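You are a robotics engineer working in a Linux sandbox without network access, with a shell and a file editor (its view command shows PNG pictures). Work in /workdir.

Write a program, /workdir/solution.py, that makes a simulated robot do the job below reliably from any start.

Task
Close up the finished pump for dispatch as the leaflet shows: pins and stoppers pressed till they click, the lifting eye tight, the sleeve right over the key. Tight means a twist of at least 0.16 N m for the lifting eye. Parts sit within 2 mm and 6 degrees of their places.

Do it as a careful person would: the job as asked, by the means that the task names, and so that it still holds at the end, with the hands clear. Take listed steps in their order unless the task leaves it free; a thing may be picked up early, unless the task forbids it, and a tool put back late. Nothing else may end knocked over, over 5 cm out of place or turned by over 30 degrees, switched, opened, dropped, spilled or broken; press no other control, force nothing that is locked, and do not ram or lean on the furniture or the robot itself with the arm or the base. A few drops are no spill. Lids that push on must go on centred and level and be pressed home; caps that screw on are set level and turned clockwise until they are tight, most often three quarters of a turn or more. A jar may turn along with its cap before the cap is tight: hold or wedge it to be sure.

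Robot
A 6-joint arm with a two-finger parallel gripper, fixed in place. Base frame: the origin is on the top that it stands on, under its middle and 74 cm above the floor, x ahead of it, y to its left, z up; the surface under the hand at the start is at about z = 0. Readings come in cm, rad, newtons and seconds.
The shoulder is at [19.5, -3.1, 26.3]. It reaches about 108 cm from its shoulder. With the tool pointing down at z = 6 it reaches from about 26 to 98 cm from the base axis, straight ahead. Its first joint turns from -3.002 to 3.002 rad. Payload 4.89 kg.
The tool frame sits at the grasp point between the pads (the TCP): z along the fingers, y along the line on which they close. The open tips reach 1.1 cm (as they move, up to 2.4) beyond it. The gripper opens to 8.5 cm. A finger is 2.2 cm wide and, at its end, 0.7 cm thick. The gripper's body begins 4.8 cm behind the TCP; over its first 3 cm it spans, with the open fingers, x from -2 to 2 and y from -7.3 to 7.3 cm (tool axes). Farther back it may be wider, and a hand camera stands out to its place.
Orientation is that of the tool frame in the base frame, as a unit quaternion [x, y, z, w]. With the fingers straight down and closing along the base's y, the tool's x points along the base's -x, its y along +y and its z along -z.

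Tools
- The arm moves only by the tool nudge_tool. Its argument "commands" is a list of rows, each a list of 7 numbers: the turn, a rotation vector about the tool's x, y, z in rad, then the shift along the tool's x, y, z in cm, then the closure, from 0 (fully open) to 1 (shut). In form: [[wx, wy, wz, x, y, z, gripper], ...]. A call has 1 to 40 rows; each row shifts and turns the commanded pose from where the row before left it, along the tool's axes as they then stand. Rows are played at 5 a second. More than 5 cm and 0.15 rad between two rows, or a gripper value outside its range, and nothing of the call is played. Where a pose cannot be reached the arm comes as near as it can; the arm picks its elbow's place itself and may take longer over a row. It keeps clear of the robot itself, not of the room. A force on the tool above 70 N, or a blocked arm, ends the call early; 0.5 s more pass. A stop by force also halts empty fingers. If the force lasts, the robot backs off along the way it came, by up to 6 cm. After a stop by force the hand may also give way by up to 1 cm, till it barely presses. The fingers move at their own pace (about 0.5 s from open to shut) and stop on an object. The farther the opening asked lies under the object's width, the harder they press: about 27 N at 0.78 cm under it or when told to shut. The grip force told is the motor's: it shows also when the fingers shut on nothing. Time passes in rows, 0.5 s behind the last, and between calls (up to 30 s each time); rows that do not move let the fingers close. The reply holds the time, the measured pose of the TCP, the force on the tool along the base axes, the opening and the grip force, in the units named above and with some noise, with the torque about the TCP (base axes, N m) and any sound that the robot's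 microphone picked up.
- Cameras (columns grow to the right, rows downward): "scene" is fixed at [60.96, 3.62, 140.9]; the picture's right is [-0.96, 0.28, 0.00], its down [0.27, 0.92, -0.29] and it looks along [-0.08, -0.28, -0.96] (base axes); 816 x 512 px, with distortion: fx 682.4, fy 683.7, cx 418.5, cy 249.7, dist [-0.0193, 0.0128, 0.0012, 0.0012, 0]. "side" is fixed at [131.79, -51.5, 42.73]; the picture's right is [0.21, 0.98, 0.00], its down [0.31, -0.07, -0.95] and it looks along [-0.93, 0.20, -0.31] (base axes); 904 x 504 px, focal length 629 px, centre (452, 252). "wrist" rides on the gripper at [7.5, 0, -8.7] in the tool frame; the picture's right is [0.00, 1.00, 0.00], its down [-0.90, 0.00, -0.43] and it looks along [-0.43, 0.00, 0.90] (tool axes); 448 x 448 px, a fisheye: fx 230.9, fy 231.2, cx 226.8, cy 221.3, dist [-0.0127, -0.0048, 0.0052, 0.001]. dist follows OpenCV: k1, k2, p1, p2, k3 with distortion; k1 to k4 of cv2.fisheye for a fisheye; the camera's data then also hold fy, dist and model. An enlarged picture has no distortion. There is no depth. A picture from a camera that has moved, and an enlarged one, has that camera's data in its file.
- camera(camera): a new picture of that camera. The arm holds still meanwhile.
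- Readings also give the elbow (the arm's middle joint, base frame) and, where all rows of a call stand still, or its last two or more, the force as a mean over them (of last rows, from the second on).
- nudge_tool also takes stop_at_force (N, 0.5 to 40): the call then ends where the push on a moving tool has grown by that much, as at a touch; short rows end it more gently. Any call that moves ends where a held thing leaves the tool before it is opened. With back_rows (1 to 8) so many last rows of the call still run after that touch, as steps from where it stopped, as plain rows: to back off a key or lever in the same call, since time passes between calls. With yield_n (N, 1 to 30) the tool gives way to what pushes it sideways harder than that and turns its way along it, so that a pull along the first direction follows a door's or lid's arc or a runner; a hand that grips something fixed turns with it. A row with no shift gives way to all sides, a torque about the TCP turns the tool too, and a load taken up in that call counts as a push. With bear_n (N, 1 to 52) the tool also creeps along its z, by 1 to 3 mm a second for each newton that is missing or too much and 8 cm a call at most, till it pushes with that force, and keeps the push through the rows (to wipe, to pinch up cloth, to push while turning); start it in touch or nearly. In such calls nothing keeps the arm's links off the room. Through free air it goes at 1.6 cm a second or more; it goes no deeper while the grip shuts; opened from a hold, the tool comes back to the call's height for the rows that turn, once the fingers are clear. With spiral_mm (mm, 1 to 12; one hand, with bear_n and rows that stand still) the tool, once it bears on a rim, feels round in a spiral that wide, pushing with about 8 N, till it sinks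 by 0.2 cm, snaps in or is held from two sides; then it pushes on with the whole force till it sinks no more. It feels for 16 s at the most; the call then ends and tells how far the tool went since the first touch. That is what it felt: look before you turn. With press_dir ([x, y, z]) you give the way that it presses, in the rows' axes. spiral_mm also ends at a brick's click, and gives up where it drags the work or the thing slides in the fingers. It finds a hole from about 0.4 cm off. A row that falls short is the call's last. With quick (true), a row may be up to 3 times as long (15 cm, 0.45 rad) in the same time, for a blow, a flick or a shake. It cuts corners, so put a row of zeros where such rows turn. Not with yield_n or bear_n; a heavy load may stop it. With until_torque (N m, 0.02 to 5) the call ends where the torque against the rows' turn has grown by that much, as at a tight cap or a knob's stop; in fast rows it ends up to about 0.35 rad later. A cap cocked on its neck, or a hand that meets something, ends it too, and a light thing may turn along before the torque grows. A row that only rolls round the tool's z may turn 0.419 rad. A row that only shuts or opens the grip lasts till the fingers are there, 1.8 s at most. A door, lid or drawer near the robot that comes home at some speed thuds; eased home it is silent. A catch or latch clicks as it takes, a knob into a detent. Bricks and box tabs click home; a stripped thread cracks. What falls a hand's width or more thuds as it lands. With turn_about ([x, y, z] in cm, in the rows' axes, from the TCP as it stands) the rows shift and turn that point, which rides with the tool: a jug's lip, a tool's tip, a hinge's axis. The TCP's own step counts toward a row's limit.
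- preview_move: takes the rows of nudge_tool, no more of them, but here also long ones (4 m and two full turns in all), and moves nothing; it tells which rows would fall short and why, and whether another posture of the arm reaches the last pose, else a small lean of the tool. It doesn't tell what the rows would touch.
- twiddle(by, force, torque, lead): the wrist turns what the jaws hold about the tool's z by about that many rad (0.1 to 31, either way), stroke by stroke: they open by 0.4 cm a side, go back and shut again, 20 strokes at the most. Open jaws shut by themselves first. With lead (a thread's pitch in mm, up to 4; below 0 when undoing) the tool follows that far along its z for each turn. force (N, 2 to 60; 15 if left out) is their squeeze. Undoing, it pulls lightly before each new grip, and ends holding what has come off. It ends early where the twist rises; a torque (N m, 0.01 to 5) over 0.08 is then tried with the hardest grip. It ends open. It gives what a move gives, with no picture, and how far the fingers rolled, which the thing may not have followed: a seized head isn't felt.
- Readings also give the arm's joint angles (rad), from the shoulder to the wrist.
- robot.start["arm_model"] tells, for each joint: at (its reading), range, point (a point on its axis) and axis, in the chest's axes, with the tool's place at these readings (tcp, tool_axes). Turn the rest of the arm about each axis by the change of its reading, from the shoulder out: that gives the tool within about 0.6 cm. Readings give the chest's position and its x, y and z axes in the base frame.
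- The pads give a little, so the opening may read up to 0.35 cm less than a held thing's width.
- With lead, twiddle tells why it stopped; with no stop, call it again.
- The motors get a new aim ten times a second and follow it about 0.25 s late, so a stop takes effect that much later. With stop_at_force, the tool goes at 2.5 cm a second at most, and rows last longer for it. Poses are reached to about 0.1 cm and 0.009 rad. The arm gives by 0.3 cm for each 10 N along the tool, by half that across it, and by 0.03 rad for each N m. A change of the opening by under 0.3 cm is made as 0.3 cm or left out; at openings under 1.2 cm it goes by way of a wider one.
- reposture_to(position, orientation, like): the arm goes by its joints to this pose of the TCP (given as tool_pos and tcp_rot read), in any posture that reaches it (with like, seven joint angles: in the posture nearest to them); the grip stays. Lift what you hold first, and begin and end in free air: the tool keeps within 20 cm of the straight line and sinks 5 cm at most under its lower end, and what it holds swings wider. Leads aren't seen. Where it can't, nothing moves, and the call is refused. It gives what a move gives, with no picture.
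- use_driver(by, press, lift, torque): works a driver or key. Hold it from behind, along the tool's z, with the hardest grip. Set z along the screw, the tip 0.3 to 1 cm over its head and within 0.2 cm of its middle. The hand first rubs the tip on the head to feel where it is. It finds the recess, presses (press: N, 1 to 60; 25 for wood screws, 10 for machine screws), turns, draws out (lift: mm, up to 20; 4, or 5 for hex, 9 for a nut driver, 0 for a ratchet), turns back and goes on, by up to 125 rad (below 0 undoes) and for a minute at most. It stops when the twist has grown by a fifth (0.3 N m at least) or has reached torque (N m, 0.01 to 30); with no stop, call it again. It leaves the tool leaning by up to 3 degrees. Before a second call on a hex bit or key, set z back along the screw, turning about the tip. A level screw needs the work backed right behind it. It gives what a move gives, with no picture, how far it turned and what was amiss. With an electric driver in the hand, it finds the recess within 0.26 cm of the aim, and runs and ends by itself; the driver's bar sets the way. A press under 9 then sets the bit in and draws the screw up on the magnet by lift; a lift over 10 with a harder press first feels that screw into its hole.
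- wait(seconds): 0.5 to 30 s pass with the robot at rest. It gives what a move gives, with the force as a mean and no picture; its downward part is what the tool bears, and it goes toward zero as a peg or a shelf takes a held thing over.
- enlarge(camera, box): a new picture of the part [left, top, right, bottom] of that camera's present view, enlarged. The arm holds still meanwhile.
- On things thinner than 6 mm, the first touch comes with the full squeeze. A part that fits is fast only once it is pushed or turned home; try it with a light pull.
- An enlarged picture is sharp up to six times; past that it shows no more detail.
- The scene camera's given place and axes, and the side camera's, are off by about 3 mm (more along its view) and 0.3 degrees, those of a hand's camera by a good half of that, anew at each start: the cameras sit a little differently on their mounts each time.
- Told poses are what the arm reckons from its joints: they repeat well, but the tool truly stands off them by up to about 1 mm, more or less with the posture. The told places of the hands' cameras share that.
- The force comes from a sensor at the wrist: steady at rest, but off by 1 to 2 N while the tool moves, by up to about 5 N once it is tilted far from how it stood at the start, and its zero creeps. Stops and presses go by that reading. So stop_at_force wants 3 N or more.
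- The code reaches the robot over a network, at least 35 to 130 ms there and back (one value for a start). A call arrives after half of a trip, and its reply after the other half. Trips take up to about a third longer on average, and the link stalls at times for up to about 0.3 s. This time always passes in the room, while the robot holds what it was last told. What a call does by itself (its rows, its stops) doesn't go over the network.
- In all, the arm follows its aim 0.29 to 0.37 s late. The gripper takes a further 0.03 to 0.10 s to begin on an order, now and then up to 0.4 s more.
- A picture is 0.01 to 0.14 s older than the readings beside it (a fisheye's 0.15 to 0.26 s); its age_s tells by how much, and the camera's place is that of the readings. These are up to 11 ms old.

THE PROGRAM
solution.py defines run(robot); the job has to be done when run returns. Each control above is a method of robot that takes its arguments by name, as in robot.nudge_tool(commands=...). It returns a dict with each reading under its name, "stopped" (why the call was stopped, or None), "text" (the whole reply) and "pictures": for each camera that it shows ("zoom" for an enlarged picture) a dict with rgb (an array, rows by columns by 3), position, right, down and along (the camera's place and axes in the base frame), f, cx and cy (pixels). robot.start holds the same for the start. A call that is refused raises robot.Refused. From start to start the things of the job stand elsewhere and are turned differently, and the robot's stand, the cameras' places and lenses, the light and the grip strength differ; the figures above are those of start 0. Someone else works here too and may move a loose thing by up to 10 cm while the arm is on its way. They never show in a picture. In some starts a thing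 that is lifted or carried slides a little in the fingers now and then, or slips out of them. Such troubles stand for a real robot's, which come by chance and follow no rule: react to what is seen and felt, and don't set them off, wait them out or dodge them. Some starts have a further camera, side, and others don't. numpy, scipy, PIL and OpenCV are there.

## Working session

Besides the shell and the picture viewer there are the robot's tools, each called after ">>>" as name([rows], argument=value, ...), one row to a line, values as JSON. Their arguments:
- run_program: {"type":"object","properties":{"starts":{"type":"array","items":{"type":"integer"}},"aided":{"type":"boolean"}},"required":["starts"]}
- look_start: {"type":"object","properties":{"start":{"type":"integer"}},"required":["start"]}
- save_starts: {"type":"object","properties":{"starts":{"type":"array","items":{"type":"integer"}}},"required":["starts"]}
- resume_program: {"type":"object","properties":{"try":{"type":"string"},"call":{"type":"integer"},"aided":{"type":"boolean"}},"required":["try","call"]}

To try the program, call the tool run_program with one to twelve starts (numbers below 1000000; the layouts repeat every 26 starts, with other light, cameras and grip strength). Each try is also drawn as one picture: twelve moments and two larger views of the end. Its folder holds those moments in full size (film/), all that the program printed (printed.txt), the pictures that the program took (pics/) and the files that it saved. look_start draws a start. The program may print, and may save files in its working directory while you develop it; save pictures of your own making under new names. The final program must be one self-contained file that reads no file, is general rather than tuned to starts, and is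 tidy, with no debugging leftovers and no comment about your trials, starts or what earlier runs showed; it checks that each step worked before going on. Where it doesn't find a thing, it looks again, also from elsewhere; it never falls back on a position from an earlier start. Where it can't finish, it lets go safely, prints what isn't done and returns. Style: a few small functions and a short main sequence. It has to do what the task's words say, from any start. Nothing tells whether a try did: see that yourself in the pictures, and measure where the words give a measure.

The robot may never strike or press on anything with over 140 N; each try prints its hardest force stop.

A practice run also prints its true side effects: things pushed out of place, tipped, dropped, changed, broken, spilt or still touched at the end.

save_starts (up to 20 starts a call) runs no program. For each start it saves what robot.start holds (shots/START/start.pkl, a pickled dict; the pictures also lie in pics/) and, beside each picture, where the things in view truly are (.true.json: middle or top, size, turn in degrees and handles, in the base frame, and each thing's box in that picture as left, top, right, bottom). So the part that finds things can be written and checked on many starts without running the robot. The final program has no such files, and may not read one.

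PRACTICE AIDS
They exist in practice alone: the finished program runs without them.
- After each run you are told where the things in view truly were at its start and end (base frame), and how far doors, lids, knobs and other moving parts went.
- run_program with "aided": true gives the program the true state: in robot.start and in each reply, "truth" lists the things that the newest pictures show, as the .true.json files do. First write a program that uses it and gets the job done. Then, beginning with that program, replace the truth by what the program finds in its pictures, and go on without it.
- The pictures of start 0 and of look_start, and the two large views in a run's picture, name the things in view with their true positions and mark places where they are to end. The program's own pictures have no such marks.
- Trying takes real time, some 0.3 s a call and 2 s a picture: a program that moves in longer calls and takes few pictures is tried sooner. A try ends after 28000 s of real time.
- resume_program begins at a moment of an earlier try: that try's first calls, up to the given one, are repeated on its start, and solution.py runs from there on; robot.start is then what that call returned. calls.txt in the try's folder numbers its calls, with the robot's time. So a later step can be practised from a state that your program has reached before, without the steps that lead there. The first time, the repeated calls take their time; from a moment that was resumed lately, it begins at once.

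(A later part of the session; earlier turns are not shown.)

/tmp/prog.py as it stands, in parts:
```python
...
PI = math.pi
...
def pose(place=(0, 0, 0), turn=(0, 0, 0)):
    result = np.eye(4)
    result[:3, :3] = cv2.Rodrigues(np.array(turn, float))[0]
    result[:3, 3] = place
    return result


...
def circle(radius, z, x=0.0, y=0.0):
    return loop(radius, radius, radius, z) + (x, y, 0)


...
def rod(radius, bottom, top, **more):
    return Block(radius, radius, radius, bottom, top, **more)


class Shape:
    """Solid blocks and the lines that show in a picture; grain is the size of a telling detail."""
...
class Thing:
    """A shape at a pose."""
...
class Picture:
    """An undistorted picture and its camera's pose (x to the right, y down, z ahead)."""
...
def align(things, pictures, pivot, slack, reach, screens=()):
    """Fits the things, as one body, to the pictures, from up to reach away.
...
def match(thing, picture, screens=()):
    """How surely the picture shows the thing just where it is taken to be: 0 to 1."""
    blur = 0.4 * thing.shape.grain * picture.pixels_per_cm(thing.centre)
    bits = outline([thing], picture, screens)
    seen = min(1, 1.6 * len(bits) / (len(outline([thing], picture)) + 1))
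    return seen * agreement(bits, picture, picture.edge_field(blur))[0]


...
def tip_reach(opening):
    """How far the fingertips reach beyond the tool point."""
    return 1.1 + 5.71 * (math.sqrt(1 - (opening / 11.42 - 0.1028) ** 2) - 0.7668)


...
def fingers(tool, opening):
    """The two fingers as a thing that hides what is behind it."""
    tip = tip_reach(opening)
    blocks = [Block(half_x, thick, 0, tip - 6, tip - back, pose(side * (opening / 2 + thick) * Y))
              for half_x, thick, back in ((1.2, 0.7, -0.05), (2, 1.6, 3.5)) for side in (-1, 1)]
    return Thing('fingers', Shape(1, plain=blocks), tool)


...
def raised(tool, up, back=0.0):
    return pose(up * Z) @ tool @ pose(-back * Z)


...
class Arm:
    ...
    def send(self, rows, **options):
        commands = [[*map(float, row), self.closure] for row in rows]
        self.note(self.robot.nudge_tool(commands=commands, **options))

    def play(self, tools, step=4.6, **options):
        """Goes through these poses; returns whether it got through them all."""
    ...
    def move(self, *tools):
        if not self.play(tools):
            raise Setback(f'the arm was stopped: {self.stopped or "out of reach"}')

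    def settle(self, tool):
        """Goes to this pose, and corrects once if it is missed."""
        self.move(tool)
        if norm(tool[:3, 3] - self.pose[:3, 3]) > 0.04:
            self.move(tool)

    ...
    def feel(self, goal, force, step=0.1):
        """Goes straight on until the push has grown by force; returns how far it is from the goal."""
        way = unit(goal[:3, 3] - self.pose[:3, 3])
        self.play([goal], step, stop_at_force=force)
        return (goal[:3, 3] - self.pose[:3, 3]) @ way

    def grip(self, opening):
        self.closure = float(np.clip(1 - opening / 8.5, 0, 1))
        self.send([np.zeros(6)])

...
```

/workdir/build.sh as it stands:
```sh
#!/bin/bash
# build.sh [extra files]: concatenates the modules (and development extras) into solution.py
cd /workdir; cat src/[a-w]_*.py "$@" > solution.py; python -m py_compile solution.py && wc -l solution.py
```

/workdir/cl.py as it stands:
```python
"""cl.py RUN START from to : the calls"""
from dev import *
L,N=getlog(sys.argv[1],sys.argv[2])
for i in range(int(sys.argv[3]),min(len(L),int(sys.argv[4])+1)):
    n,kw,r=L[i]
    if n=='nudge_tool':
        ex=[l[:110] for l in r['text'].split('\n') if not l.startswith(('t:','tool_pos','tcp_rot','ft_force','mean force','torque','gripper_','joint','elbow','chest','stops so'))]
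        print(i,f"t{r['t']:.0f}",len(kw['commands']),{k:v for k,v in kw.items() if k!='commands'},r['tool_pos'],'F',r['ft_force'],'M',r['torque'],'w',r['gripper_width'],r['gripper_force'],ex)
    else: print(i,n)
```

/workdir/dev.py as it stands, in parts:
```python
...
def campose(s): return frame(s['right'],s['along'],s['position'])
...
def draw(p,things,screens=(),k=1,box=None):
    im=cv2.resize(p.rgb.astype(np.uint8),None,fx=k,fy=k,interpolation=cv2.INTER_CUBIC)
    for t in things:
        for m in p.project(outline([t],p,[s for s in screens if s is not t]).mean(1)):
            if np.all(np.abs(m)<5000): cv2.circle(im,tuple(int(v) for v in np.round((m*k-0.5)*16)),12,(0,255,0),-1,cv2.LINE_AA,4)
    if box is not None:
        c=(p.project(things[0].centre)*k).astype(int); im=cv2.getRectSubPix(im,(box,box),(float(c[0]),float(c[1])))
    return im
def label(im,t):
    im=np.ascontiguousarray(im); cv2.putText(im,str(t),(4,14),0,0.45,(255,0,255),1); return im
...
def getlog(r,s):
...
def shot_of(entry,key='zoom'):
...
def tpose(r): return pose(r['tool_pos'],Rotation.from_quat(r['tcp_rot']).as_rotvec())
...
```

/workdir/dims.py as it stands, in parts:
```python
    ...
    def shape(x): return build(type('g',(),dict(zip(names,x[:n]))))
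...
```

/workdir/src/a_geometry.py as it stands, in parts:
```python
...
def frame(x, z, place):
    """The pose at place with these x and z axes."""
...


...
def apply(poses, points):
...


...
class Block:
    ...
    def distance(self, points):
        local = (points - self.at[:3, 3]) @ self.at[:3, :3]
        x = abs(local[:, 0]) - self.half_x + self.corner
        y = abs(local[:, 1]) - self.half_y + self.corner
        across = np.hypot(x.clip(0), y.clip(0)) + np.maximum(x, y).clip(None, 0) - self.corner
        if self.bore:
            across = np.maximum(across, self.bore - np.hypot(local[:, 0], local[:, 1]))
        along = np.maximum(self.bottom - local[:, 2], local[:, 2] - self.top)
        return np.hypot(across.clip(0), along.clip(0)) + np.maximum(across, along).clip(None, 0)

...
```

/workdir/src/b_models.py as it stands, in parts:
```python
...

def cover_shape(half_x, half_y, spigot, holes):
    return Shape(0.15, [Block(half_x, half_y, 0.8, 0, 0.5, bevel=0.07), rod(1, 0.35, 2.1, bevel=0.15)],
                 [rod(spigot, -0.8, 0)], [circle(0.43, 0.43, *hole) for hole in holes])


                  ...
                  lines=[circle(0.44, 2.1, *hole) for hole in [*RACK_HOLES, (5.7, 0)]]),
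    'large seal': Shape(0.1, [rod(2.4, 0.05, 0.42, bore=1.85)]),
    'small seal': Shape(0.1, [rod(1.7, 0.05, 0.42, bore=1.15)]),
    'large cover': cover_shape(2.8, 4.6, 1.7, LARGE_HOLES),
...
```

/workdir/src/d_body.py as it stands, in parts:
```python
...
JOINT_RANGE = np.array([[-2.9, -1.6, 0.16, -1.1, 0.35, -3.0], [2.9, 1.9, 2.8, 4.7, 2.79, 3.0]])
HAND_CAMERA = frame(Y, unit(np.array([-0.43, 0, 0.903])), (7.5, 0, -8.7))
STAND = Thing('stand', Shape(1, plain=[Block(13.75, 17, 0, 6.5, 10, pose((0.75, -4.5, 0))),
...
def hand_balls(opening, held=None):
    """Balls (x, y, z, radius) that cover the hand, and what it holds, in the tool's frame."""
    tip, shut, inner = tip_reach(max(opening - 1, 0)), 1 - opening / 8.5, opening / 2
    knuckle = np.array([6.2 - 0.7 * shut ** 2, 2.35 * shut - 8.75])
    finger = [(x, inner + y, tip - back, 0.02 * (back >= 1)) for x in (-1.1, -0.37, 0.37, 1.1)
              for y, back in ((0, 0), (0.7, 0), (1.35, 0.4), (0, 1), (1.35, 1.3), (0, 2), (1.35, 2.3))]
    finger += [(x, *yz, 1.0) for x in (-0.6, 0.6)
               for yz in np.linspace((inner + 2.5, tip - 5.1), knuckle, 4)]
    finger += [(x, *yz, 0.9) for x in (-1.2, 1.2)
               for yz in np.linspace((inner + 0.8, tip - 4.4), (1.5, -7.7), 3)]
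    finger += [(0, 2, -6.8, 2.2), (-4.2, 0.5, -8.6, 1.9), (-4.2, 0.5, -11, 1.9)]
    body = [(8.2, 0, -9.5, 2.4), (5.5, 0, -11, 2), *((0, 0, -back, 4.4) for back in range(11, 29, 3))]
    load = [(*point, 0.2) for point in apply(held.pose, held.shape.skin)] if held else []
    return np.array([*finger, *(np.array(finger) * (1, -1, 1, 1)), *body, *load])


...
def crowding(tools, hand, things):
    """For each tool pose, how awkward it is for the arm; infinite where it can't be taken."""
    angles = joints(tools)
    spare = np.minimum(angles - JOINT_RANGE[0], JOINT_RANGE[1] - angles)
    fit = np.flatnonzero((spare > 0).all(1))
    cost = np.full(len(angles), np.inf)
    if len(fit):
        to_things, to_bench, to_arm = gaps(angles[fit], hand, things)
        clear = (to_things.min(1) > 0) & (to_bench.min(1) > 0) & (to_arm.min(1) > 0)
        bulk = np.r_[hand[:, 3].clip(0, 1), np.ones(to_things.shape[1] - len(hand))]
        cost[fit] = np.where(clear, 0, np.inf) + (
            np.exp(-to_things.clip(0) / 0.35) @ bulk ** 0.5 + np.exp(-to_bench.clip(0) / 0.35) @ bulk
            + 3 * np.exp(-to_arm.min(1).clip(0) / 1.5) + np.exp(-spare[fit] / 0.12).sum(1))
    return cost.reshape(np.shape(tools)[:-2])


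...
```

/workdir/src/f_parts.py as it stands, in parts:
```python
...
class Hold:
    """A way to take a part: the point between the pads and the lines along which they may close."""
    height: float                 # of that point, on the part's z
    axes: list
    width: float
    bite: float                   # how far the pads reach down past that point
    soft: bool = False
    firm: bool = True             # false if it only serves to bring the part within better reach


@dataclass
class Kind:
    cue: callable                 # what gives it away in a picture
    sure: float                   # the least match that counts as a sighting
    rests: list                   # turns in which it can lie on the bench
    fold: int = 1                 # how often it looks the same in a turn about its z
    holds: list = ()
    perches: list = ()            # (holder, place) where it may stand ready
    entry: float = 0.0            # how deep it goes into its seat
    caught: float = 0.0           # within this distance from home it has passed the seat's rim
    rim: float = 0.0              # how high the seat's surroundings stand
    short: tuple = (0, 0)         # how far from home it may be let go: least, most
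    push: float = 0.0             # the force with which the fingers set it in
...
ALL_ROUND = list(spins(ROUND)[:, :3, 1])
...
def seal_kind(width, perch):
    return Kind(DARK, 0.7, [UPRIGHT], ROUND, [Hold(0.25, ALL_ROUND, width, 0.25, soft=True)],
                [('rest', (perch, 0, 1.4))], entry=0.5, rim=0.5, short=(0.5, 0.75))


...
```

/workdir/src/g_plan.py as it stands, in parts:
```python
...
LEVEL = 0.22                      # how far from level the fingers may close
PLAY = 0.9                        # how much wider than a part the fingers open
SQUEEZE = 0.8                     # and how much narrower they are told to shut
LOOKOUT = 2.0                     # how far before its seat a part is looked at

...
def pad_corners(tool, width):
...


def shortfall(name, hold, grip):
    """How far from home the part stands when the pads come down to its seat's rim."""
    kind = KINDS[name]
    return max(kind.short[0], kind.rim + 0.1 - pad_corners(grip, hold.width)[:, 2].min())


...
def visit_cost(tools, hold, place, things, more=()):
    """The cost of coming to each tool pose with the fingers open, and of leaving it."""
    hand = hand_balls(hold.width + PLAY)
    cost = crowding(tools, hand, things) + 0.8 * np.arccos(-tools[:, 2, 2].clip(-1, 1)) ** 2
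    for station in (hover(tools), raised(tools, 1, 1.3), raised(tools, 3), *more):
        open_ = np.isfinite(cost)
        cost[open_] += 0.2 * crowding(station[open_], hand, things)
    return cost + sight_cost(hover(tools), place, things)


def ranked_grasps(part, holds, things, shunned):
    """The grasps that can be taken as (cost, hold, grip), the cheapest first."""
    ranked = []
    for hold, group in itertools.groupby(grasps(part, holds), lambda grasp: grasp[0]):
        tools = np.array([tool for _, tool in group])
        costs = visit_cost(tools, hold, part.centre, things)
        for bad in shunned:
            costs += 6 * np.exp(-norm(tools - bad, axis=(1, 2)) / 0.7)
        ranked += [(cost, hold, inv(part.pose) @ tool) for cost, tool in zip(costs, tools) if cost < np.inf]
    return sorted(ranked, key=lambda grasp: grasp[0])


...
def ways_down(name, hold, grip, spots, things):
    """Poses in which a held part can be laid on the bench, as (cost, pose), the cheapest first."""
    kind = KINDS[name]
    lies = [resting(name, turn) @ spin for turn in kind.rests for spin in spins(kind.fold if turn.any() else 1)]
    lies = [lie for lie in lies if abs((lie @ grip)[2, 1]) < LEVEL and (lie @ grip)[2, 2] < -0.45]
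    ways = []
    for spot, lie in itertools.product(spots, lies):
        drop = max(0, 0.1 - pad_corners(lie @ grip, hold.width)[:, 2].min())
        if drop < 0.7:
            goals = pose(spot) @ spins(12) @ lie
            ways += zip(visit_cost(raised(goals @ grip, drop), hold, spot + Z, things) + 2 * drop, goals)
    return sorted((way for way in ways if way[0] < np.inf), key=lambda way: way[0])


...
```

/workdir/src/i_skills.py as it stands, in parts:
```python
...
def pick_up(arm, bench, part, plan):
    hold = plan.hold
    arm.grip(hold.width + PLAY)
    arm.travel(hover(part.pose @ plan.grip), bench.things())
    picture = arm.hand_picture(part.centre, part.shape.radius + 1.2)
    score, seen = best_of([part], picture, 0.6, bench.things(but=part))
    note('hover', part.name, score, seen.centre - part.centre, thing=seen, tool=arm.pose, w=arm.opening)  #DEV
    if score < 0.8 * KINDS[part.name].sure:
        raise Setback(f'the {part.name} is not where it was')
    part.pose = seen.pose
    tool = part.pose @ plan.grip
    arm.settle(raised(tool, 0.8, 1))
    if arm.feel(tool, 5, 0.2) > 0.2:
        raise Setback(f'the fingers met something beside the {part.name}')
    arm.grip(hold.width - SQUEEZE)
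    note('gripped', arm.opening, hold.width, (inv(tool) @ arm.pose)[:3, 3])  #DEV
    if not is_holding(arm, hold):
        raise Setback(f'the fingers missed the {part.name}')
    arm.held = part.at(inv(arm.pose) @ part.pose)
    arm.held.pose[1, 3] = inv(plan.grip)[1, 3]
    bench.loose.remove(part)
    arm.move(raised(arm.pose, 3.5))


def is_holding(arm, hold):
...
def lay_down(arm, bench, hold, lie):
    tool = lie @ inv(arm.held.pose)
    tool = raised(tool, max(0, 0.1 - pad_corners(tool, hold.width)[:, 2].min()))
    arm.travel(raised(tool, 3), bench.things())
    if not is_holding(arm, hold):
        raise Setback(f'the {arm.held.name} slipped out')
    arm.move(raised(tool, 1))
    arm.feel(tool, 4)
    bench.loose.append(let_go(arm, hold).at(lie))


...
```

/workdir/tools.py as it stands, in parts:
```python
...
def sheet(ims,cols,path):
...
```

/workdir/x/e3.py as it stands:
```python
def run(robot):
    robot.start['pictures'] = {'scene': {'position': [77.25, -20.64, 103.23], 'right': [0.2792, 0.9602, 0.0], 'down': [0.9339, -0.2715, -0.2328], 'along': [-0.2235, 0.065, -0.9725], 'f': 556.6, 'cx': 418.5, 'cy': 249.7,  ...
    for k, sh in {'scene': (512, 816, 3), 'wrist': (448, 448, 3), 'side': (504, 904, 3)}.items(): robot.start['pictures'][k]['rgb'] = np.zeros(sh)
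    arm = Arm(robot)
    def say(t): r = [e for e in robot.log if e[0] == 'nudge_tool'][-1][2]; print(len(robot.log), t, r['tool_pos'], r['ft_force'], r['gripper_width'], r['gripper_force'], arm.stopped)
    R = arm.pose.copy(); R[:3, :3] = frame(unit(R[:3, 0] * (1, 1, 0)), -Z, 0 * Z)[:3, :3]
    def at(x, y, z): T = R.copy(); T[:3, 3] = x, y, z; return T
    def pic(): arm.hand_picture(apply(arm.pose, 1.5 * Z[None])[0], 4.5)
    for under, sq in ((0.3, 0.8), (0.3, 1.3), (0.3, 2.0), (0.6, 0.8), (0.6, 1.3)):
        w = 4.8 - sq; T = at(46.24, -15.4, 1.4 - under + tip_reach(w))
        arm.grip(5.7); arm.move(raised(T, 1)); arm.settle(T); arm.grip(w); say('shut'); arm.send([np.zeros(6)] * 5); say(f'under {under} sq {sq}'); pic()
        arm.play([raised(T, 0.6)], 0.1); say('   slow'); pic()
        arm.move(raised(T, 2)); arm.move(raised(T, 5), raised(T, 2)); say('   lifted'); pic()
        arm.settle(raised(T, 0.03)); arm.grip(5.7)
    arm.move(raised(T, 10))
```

```bash
cd /workdir; cat > zs.py <<'E'
"""zs.py RUN START [from to] [cols] [size]: the enlarged pictures of a run -> v/a.png"""
from dev import *
a=sys.argv; L,N=getlog(a[1],a[2]); lo,hi=(int(a[3]),int(a[4])) if len(a)>4 else (0,9999)
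cols=int(a[5]) if len(a)>5 else 4; size=int(a[6]) if len(a)>6 else 350; ims=[]
for i,e in enumerate(L):
    if lo<=i<=hi and e[0]=='enlarge':
        im=shot_of(e)['rgb']; h=im.shape[0]; x=(im.shape[1]-h)//2
        ims.append(label(cv2.resize(im[:,x:x+h],(size,size),interpolation=cv2.INTER_AREA),i))
sheet(ims,cols,'v/a.png')
E
python zs.py 15 7 0 99 6 280; python cl.py 15 7 34 64
```

```text
34 t142 2 {} [46.27, -15.45, 3.47] F [-0.2, -0.2, 0.2] M [0.03, -0.02, 0.01] w 5.68 0.2 []
35 t144 1 {} [46.27, -15.36, 3.53] F [-0.4, 0.2, 2.2] M [0.05, 0.05, 0.05] w 2.99 5.9 []
36 t145 5 {} [46.27, -15.36, 3.53] F [-0.5, 0.4, 2.1] M [0.04, 0.0, 0.05] w 2.99 6.0 []
37 enlarge
38 t147 7 {} [46.25, -15.44, 3.94] F [0.3, -0.1, -0.8] M [0.02, 0.05, 0.01] w 2.87 2.9 ['stopped in row 6: the held thing left the tool; the commanded pose is now the measured one']
39 enlarge
40 t148 2 {} [46.24, -15.44, 5.45] F [0.0, -0.3, -0.7] M [0.05, 0.0, 0.0] w 2.87 2.8 []
41 t150 3 {} [46.18, -15.32, 5.52] F [0.0, -0.9, 1.0] M [0.13, 0.0, 0.01] w 2.87 3.1 []
42 enlarge
43 t151 2 {} [46.28, -15.45, 3.66] F [-1.0, 0.2, 6.3] M [0.14, 0.06, 0.02] w 2.93 3.9 []
44 t152 2 {} [46.26, -15.46, 3.59] F [-1.5, 0.3, 8.3] M [0.16, 0.07, 0.03] w 2.93 5.0 []
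45 t154 1 {} [46.25, -15.44, 3.57] F [0.3, -0.4, 0.3] M [0.06, 0.04, 0.01] w 5.68 0.2 []
46 t154 1 {} [46.25, -15.44, 3.58] F [0.3, -0.2, 0.6] M [0.03, 0.04, 0.01] w 5.68 0.1 []
47 t156 2 {} [46.27, -15.34, 3.77] F [-0.6, -0.8, 0.3] M [0.12, -0.09, 0.01] w 5.71 0.0 []
48 t157 2 {} [46.25, -15.43, 3.02] F [0.0, -0.2, 0.2] M [0.03, 0.02, 0.01] w 5.68 0.0 []
49 t158 2 {} [46.17, -15.4, 3.13] F [0.2, -0.3, 0.5] M [0.07, 0.03, 0.0] w 5.71 0.0 []
50 t159 1 {} [46.17, -15.4, 3.13] F [0.0, -0.3, 0.5] M [0.06, 0.01, 0.0] w 4.09 1.5 []
51 t161 5 {} [46.18, -15.4, 3.13] F [0.2, -0.3, 0.6] M [0.05, 0.03, 0.0] w 4.09 1.7 []
52 enlarge
53 t163 7 {} [46.24, -15.41, 3.68] F [-0.4, -0.4, 0.3] M [0.08, -0.03, -0.01] w 4.09 1.2 []
54 enlarge
55 t164 2 {} [46.3, -15.34, 5.06] F [0.0, -0.6, -0.3] M [0.08, -0.01, 0.01] w 4.0 0.1 []
56 t166 3 {} [46.25, -15.44, 5.0] F [-0.1, -0.1, 0.0] M [0.03, -0.01, 0.0] w 4.0 0.0 []
57 enlarge
58 t167 2 {} [46.34, -15.53, 4.08] F [-3.8, 0.3, 29.3] M [0.26, 0.17, 0.01] w 4.23 7.7 []
59 t169 2 {} [46.37, -15.5, 4.0] F [-3.4, 0.0, 53.9] M [0.31, 0.29, 0.04] w 4.41 15.4 []
60 t172 1 {} [46.32, -15.53, 4.15] F [0.1, -0.3, 0.6] M [0.04, 0.01, 0.01] w 5.68 0.2 []
61 t173 1 {} [46.33, -15.53, 4.16] F [0.3, -0.5, 0.7] M [0.07, 0.03, 0.01] w 5.68 0.1 []
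62 t174 2 {} [46.09, -15.26, 2.43] F [-1.6, -2.2, 13.8] M [0.14, -0.06, 0.02] w 5.8 3.5 []
63 t175 2 {} [46.19, -15.25, 2.66] F [-0.1, -0.3, 0.2] M [0.05, -0.02, 0.01] w 5.68 0.0 ['stopped in row 2: the held thing left the tool; the commanded pose is now the measured one']
```

View /workdir/v/a.png

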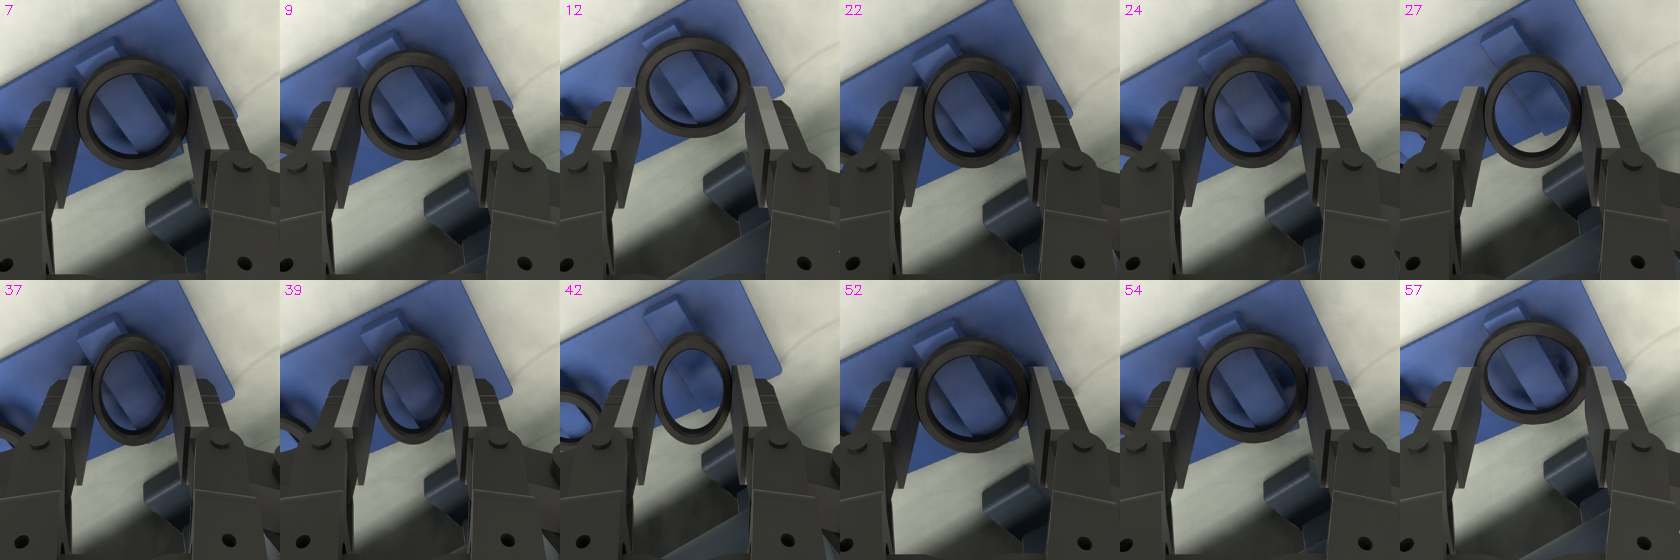

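```bash
cd /workdir; python - <<'E'
s=open('x/e3.py').read()
i=s.index("    for under, sq in")
s=s[:i]+'''    for (x, y, d, yaw), cases in (((46.24, -15.4, 4.8, 0), ((0.0, 1.7), (-0.12, 1.7))), ((52.55, -16.62, 3.4, -0.5), ((0.0, 1.2), (-0.12, 1.2), (-0.05, 1.6)))):
      for under, sq in cases:
        w = d - sq; T = at(x, y, 1.4 - under + tip_reach(w)) @ pose(turn=yaw * Z)
        arm.grip(d + 0.9); arm.move(raised(T, 4)); arm.move(raised(T, 1)); arm.settle(T); arm.grip(w); say(f'under {under} sq {sq}'); pic()
        arm.play([raised(T, 1.5)]); say('   lifted'); pic()
        arm.play([raised(T, 12), raised(T, 1.5)]); robot.wait(seconds=15); arm.send([np.zeros(6)]); say('   waited'); pic()
        arm.feel(raised(T, 0.05), 4); arm.grip(d + 0.9); arm.move(raised(T, 4))
    arm.move(raised(T, 10))
'''
open('x/e3.py','w').write(s)
E
./build.sh x/e3.py x/log.py
```

```text
1397 solution.py
```

>>> resume_program(try="013_start7", call=43)

```text
start 7: the program ran to its end; ended at 270 s after 80 calls; force stops 0; side effects: none; picture: runs/016_start7/film.png
truly, at the start (base frame, cm): large port seal middle [46.3, -15.4, 1.7], turned -11.0 degrees; large port cover middle [30.5, -13.1, 1.5], turned 153.0 degrees; small port seal middle [52.6, -16.6, 1.7], turned -11.0 degrees; small port cover middle [55.0, 11.5, 1.5], turned -101.0 degrees; shaft key middle [57.5, -17.6, 1.9], turned -11.0 degrees; shaft sleeve middle [33.4, 6.5, 2.5], turned -98.0 degrees; push pin middle [63.6, -14.1, 0.7], turned 84.0 degrees; push pin middle [80.4, -20.8, 1.9], turned 1.0 degrees; push pin middle [84.2, -20.7, 1.9], turned 1.0 degrees; push pin middle [79.9, -9.9, 0.7], turned 128.0 degrees; push pin middle [69.0, -21.2, 0.7], turned -75.0 degrees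; push pin middle [77.5, -0.7, 0.7], turned 131.0 degrees; dust stopper middle [71.4, 5.1, 1.1], turned 33.0 degrees; dust stopper middle [84.3, -0.3, 1.1], turned 3.0 degrees; lifting eye middle [88.0, -18.7, 3.6], turned 91.0 degrees; seal rest middle [51.4, -16.4, 0.7], turned -11.0 degrees
truly, at the end (base frame, cm): large port seal middle [47.0, -15.7, 1.7], turned -17.0 degrees; large port cover middle [30.5, -13.1, 1.5], turned 153.0 degrees; small port seal middle [52.4, -16.2, 1.7], turned -13.0 degrees; small port cover middle [55.0, 11.5, 1.5], turned -101.0 degrees; shaft key middle [58.0, -17.6, 1.9], turned -12.0 degrees; shaft sleeve middle [33.4, 6.5, 2.5], turned -98.0 degrees; push pin middle [63.6, -14.1, 0.7], turned 84.0 degrees; push pin middle [80.4, -20.8, 1.9], turned 1.0 degrees; push pin middle [84.2, -20.7, 1.9], turned 1.0 degrees; push pin middle [79.9, -9.9, 0.7], turned 128.0 degrees; push pin middle [69.0, -21.2, 0.7], turned -75.0 degrees; push pin middle [77.5, -0.7, 0.7], turned 131.0 degrees; dust stopper middle [71.4, 5.1, 1.1], turned 33.0 degrees; dust stopper middle [84.3, -0.3, 1.1], turned 3.0 degrees; lifting eye middle [88.0, -18.7, 3.6], turned 91.0 degrees; seal rest middle [51.7, -16.3, 0.7], turned -11.0 degrees
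7 under 0.0 sq 1.7 [46.28, -15.4, 3.74] [-0.4, -0.6, 1.1] 3.19 1.9 None
9    lifted [46.21, -15.37, 5.26] [-0.5, -0.9, -0.5] 3.19 2.4 None
13    waited [46.21, -15.45, 5.22] [-0.2, -0.4, 1.0] 3.19 1.4 None
22 under -0.12 sq 1.7 [46.28, -15.38, 3.95] [0.1, -0.1, 2.4] 3.07 0.4 None
24    lifted [46.14, -15.45, 5.29] [0.0, -0.3, -0.3] 3.07 0.0 None
28    waited [46.26, -15.41, 5.44] [-0.5, -0.5, 0.8] 3.07 0.0 None
38 under 0.0 sq 1.2 [52.57, -16.57, 3.75] [-0.5, -0.3, 0.7] 2.15 0.2 None
40    lifted [52.54, -16.64, 5.28] [0.1, -0.4, -0.6] 2.15 0.1 None
44    waited [52.56, -16.58, 5.33] [0.0, -0.4, 0.6] 2.15 0.1 None
54 under -0.12 sq 1.2 [52.54, -16.56, 3.91] [-0.1, -0.6, 0.3] 2.15 0.0 None
56    lifted [52.57, -16.66, 5.43] [-0.4, 0.0, -0.1] 2.15 0.0 None
60    waited [52.54, -16.62, 5.47] [-0.3, -0.5, 0.9] 2.15 0.1 None
70 under -0.05 sq 1.6 [52.58, -16.64, 3.9] [-1.5, -0.2, 1.5] 1.8 0.6 None
72    lifted [52.58, -16.62, 5.25] [0.3, -0.2, -0.2] 1.77 0.2 None
76    waited [52.52, -16.59, 5.43] [-0.1, -0.3, 0.8] 1.77 0.2 None
calls 81 cpu 1
```

```bash
cd /workdir; python zs.py 16 7 0 199 6 280
```

```text
(no output)
```

View /workdir/v/a.png

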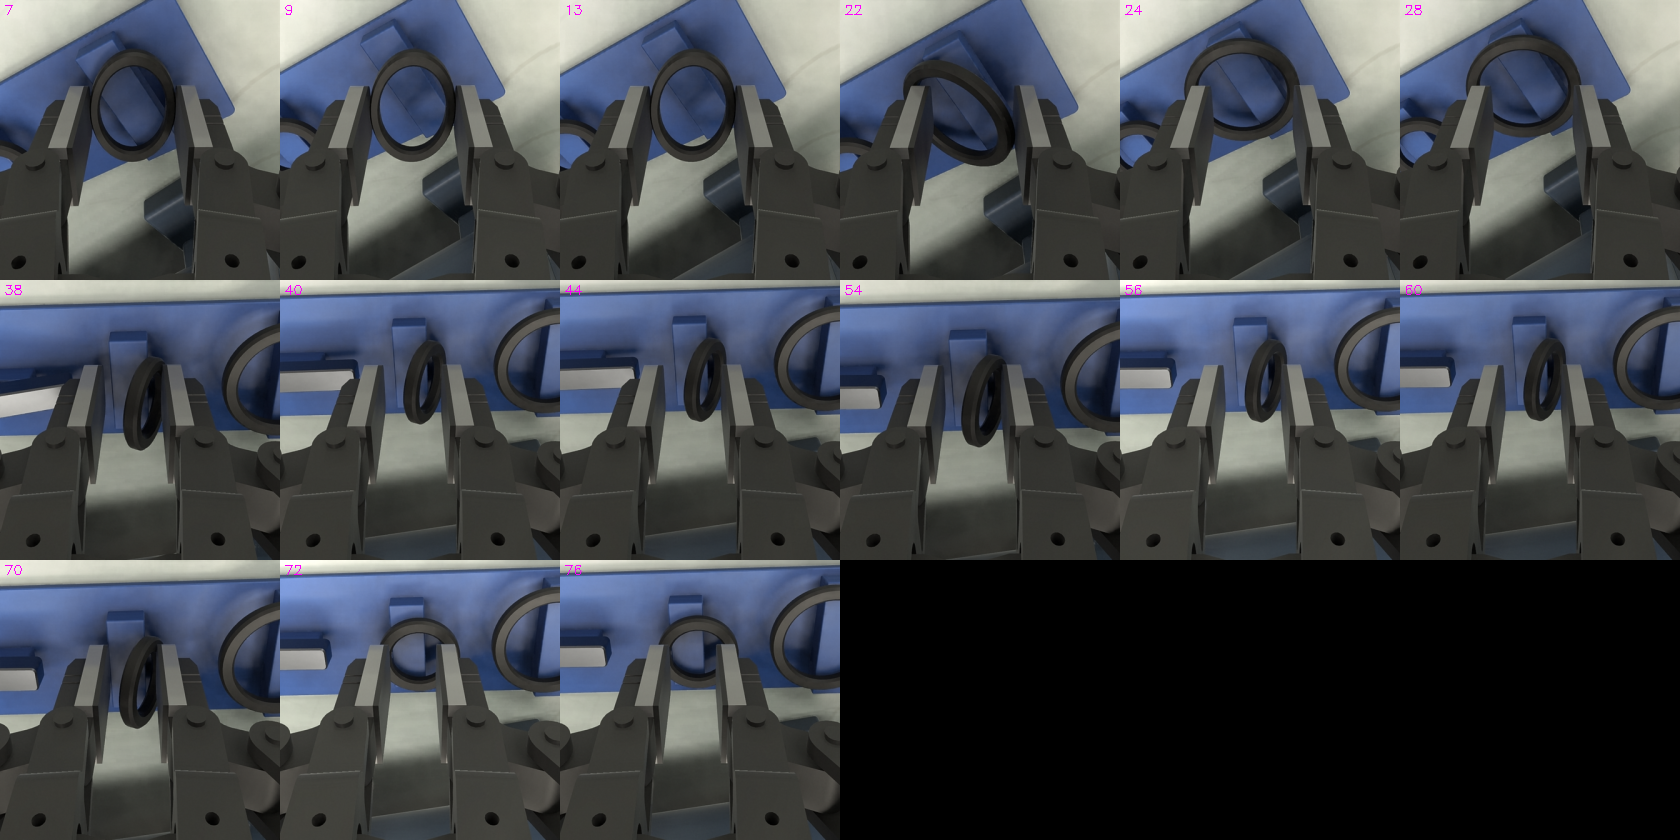

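```bash
cd /workdir; sed -n '40,48p' runs/016_start7/calls.txt; wc -l runs/016_start7/calls.txt; cat dims.py | head -40
```

```text
40 92.8 s enlarge
41 96.6 s enlarge
42 98.9 s nudge_tool
43 105.9 s nudge_tool
44 106.8 s nudge_tool
45 107.9 s nudge_tool
46 109.0 s nudge_tool
47 110.2 s nudge_tool
48 111.3 s nudge_tool
123 runs/016_start7/calls.txt
from dev import *
import dev
def dimsfit(build,G,groups,reaches=(6,4,3,2,2,2),S={},zs=0.02):
    """groups: [(pose,[pictures],screens)]; fits named dimensions and each group's pose"""
    names=list(G); n=len(names); x=np.r_[list(G.values()),np.zeros(4*len(groups)+3*sum(len(g[1]) for g in groups))]; x0=x.copy()
    sig=np.r_[[S.get(k,.15) for k in names],[.3,.3,zs,.05]*len(groups),[.03]*(len(x)-n-4*len(groups))]
    def shape(x): return build(type('g',(),dict(zip(names,x[:n]))))
    def poses(x):
        k=n+4*len(groups)
        for i,(T,P,scr) in enumerate(groups):
            a=x[n+4*i:n+4*i+4]
            for p in P: yield p,pose(T[:3,3]+a[:3]+x[k:k+3],a[3]*Z)@pose(-T[:3,3])@T,scr; k+=3
    def bits(s,T,p):
        m=s.marks; pts,al=apply(T,m[:,:3]),m[:,3:6]@T[:3,:3].T; pts=pts+m[:,6:]*unit(np.cross(al,p.eye-pts)); return np.stack([pts-.01*al,pts+.01*al],1)
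    for reach in reaches:
        s=shape(x); vis=[(lambda b:~p.hidden(b.mean(1),[Thing('',s,T),*scr])&p.shows(b[:,0]))(bits(s,T,p)) for p,T,scr in poses(x)]
        def dr(x,s): return [p.project(bits(s,T,p)[v]) for (p,T,_),v in zip(poses(x),vis)]
        E,N,W=map(np.concatenate,zip(*[nearest_edges(cv2.GaussianBlur(p.rgb,(0,0),.8),d,reach) for (p,_,_),d in zip(poses(x),dr(x,s))]))
        res=lambda x,s:((np.concatenate(dr(x,s)).mean(1)-E)*N).sum(1)
        r=res(x,s); J=[]
        for i,d in enumerate(1e-5*np.eye(len(x))):
            s2=shape(x+d) if i<n else s
            J.append((res(x+d,s2)-r)/1e-5 if len(s2.marks)==len(s.marks) else 0*r)
        J=np.array(J).T; dx=0*x
        for it in range(8):
            w=W/(1+((r+J@dx)/max(.7,reach/(2+it)))**2)**2; H=J.T@(J*w[:,None])+np.diag(sig**-2.); dx=-np.linalg.solve(H,J.T@(w*r)+(x-x0)/sig**2)
        x=x+dx
    print('; '.join(f'{k} {a:.3f}({b:.3f})' for k,a,b in zip(names,x,np.sqrt(np.diag(inv(H))))),'res',np.median(abs((r+J@dx)[W>.5])).round(2))
    s=shape(x); return [draw(p,[Thing('',s,T)],scr,k=2.5*min(1.2,45/p.pixels_per_cm(T[:3,3])*4/s.radius/2),box=480) for p,T,scr in poses(x)]
def settle(n,T,P,scr=(),yaws=48,reach=1.0,shape=None):
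    sh=shape or SHAPES[n]; c=T[:3,3]*[1,1,0]
    t=search([Thing(n,sh,pose(c)@s@pose(-c)@T) for s in spins(yaws)],P[0],reach,scr)
    m,_=align([t],P,pose(t.centre),[.3,.3,.02,0,0,.1],.3,scr); return m@t.pose
```

```bash
cd /workdir; cat > /tmp/a.py <<'E'
import sys; sys.path.insert(0,'/workdir')
from dev import *
L13,N13=getlog(13,7); M=[k['mount'] for i,a,k in N13 if 'mount' in k][0]
ims=[]
def oval(r,sx,sy):
    ring=lambda R,z: circle(R,z)*(sx,sy,1)
    return Shape(0.1,plain=[rod(0.01,0,0.01)],lines=[ring(r,0.05),ring(r,0.42),ring(r-0.55,0.05),ring(r-0.55,0.42)])
for run,i,r in ((16,9,2.4),(15,27,2.4),(15,42,2.4),(15,7,2.4)):
    L,N=getlog(run,7); sh=shot_of(L[i]); rep=L[i-1][2]; T=tpose(rep); w=rep['gripper_width']
    p=Picture(sh,campose(sh)@M,[fingers(T,w)])
    best=[]
    for sx in (1,1.05,1.1,1.15,1.2):
      for sy in w/2/r+np.array([-0.04,0,0.04]):
        t=Thing('o',oval(r,sx,sy),T@pose((0,0,tip_reach(w)-0.2),PI*Y))
        t.pose=align([t],[p],t.pose,[.2,.05,.2,.01,.05,.01],0.35)[0]@t.pose
        best.append((match(t,p),sx,sy,t))
    best.sort(key=lambda b:-b[0]); print(w/2/r,[(round(b[0],2),b[1],round(b[2],2)) for b in best[:4]],(inv(T)@best[0][3].pose)[:3,3],tip_reach(w))
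    ims.append(draw(p,[best[0][3]]))
sheet(ims,4,'v/a.png')
E
python /tmp/a.py
```

```text
0.6645833333333333 [(np.float64(0.86), 1, np.float64(0.66)), (np.float64(0.85), 1, np.float64(0.7)), (np.float64(0.82), 1, np.float64(0.62)), (np.float64(0.8), 1.05, np.float64(0.7))] [0.007 0.075 2.392] 2.341893326032525
0.75 [(np.float64(0.85), 1, np.float64(0.79)), (np.float64(0.84), 1.05, np.float64(0.79)), (np.float64(0.83), 1, np.float64(0.75)), (np.float64(0.81), 1.1, np.float64(0.79))] [-0.331  0.043  2.506] 2.301240618104125
0.5979166666666668 [(np.float64(0.86), 1, np.float64(0.64)), (np.float64(0.84), 1.05, np.float64(0.64)), (np.float64(0.83), 1, np.float64(0.6)), (np.float64(0.79), 1.05, np.float64(0.6))] [-0.324  0.007  2.666] 2.3682502844302364
0.8395833333333335 [(np.float64(0.8), 1, np.float64(0.84)), (np.float64(0.8), 1, np.float64(0.88)), (np.float64(0.79), 1.05, np.float64(0.84)), (np.float64(0.79), 1.05, np.float64(0.88))] [-0.084  0.072  1.974] 2.250123503590791
```

View /workdir/v/a.png

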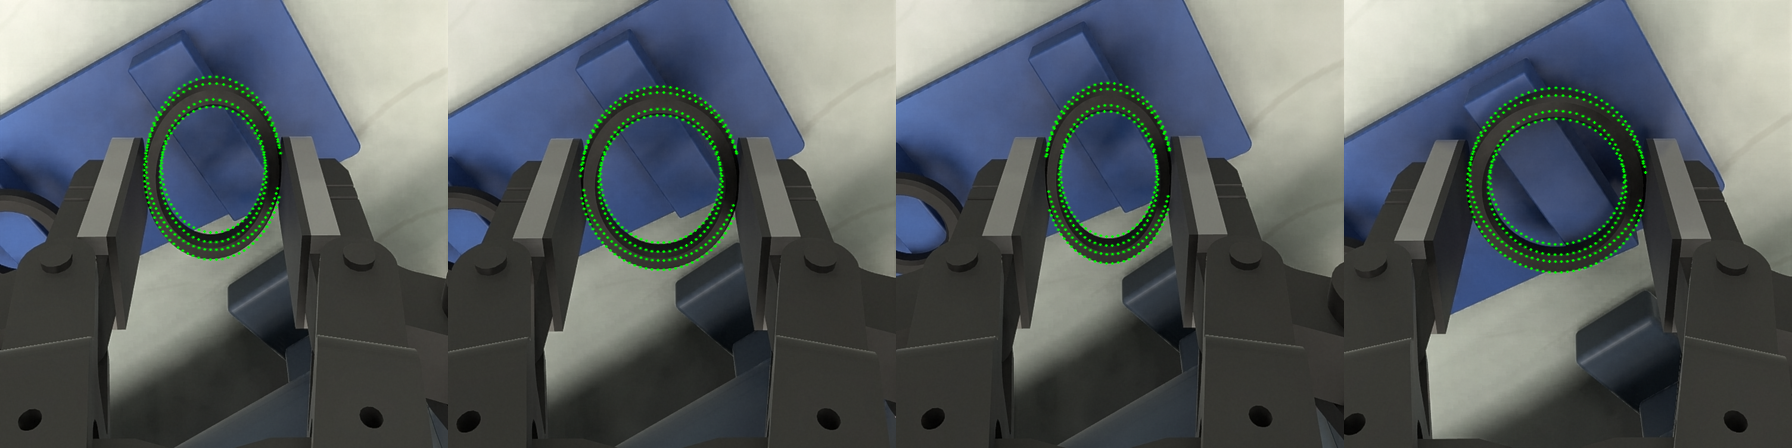

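```bash
cd /workdir; python - <<'E'
import re
def sub(f,a,b,n=1):
    s=open(f).read(); assert s.count(a)>=1,(f,a); open(f,'w').write(s.replace(a,b) if n==0 else s.replace(a,b,n))
sub('src/a_geometry.py',"local = (points - self.at[:3, 3]) @ self.at[:3, :3]\n        x =","local = apply(inv(self.at), points)\n        x =")
sub('src/b_models.py','''def cover_shape(''','''def seal_shape(radius, squashed=1.0):
    return Shape(0.1, [rod(radius, 0.05, 0.42, bore=radius - 0.55, at=np.diag([1, squashed, 1, 1]))])


def cover_shape(''')
sub('src/b_models.py',"Shape(0.1, [rod(2.4, 0.05, 0.42, bore=1.85)])","seal_shape(2.4)")
sub('src/b_models.py',"Shape(0.1, [rod(1.7, 0.05, 0.42, bore=1.15)])","seal_shape(1.7)")
sub('src/d_body.py','''    finger = [(x, inner + y, tip - back, 0.02 * (back >= 1)) for x in (-1.1, -0.37, 0.37, 1.1)
              for y, back in ((0, 0), (0.7, 0), (1.35, 0.4), (0, 1), (1.35, 1.3), (0, 2), (1.35, 2.3))]''',
'''    finger = [(x * (0.8 if y > 1 else 1.1), inner + y, tip - back, 0) for x in (-1, -0.33, 0.33, 1)
              for y, back in ((0, 0), (0.7, 0), (1.35, 0.4), (0, 1), (0.6, 0.8), (1.35, 1.3), (0, 2), (1.35, 2.3))]''')
sub('src/d_body.py','''        clear = (to_things.min(1) > 0) & (to_bench.min(1) > 0) & (to_arm.min(1) > 0)
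        bulk = np.r_[hand[:, 3].clip(0, 1), np.ones(to_things.shape[1] - len(hand))]
        cost[fit] = np.where(clear, 0, np.inf) + (
            np.exp(-to_things.clip(0) / 0.35) @ bulk ** 0.5 + np.exp(-to_bench.clip(0) / 0.35) @ bulk
''','''        bulk = np.r_[hand[:, 3].clip(0, 1), np.ones(to_things.shape[1] - len(hand))]
        clear = (to_things > -BRUSH * (bulk == 0)).all(1) & (to_bench.min(1) > 0) & (to_arm.min(1) > 0)
        cost[fit] = np.where(clear, 0, np.inf) + (
            np.exp(-to_things.clip(0) / 0.35) @ bulk ** 0.5 + np.exp(-to_bench.clip(0) / 0.35) @ bulk
            + 20 * (0.08 - to_things.min(1)).clip(0)
''')
sub('src/d_body.py',"HAND_CAMERA = ","BRUSH = 0.35                      # how far a finger may nudge a neighbour aside, if it must\nHAND_CAMERA = ")
sub('src/f_parts.py','''    firm: bool = True             # false if it only serves to bring the part within better reach
''','''    firm: bool = True             # false if it only serves to bring the part within better reach

    @property
    def wide(self):
        return self.width + (0.5 if self.soft else 0.9)

    @property
    def shut(self):
        return 0.7 * self.width if self.soft else self.width - 0.8

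    @property
    def gripped(self):
        """The opening while the part is held."""
        return self.shut if self.soft else self.width
''')
sub('src/f_parts.py',"[Hold(0.25, ALL_ROUND, width, 0.25, soft=True)]","[Hold(0.25, ALL_ROUND, width, 0.55, soft=True),\n                                              Hold(0.25, ALL_ROUND, width, 0.05, soft=True, firm=False)][:1]")
sub('src/f_parts.py',"[Hold(0.25, ALL_ROUND, width, 0.55, soft=True),\n                                              Hold(0.25, ALL_ROUND, width, 0.05, soft=True, firm=False)][:1]","[Hold(0.25, ALL_ROUND, width, 0.55, soft=True)]")
sub('src/f_parts.py',"short=(0.5, 0.75))","short=(0.5, 1.15))")
sub('src/g_plan.py','''PLAY = 0.9                        # how much wider than a part the fingers open
SQUEEZE = 0.8                     # and how much narrower they are told to shut
''','')
sub('src/g_plan.py',"hold.width + PLAY","hold.wide",0)
sub('src/g_plan.py',"pad_corners(grip, hold.width)","pad_corners(grip, hold.gripped)",0)
sub('src/g_plan.py',"pad_corners(lie @ grip, hold.width)","pad_corners(lie @ grip, hold.gripped)",0)
sub('src/g_plan.py',"""        costs = visit_cost(tools, hold, part.centre, things)
""","""        costs = visit_cost(tools, hold, part.centre, things)
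        if hold.soft:
            costs += 3 * crowding(tools, hand_balls(hold.shut), things)
""")
sub('src/i_skills.py',"hold.width + PLAY","hold.wide",0)
sub('src/i_skills.py',"hold.width - SQUEEZE","hold.shut",0)
sub('src/i_skills.py',"pad_corners(tool, hold.width)","pad_corners(tool, hold.gripped)",0)
sub('src/i_skills.py',"""    arm.held.pose[1, 3] = inv(plan.grip)[1, 3]
""","""    arm.held.pose[1, 3] = inv(plan.grip)[1, 3]
    if hold.soft:
        arm.held.shape = seal_shape(hold.width / 2, (arm.opening + 0.15) / hold.width)
        arm.held.pose = frame(np.cross(Y, arm.held.pose[:3, 2]), arm.held.pose[:3, 2], arm.held.pose[:3, 3])
""")
E
grep -n "hand_balls(opening" -A6 src/d_body.py | head; grep -n "bulky" src/d_body.py
```

```text
60:def hand_balls(opening, held=None):
61-    """Balls (x, y, z, radius) that cover the hand, and what it holds, in the tool's frame."""
62-    tip, shut, inner = tip_reach(max(opening - 1, 0)), 1 - opening / 8.5, opening / 2
63-    knuckle = np.array([6.2 - 0.7 * shut ** 2, 2.35 * shut - 8.75])
64-    finger = [(x * (0.8 if y > 1 else 1.1), inner + y, tip - back, 0) for x in (-1, -0.33, 0.33, 1)
65-              for y, back in ((0, 0), (0.7, 0), (1.35, 0.4), (0, 1), (0.6, 0.8), (1.35, 1.3), (0, 2), (1.35, 2.3))]
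66-    finger += [(x, *yz, 1.0) for x in (-0.6, 0.6)
101:    bulky = np.flatnonzero(radii[:-13] > 0.5)
102:    to_arm = [rod_distances(balls[:, bulky], start, end) - radius for start, end, radius in (
105:    to_forearm = rod_distances(balls[:, bulky], elbow, knuckle) - 6 + 99 * (bulky >= len(hand))
107:            np.min([*to_arm, to_forearm], 0) - radii[bulky])
```

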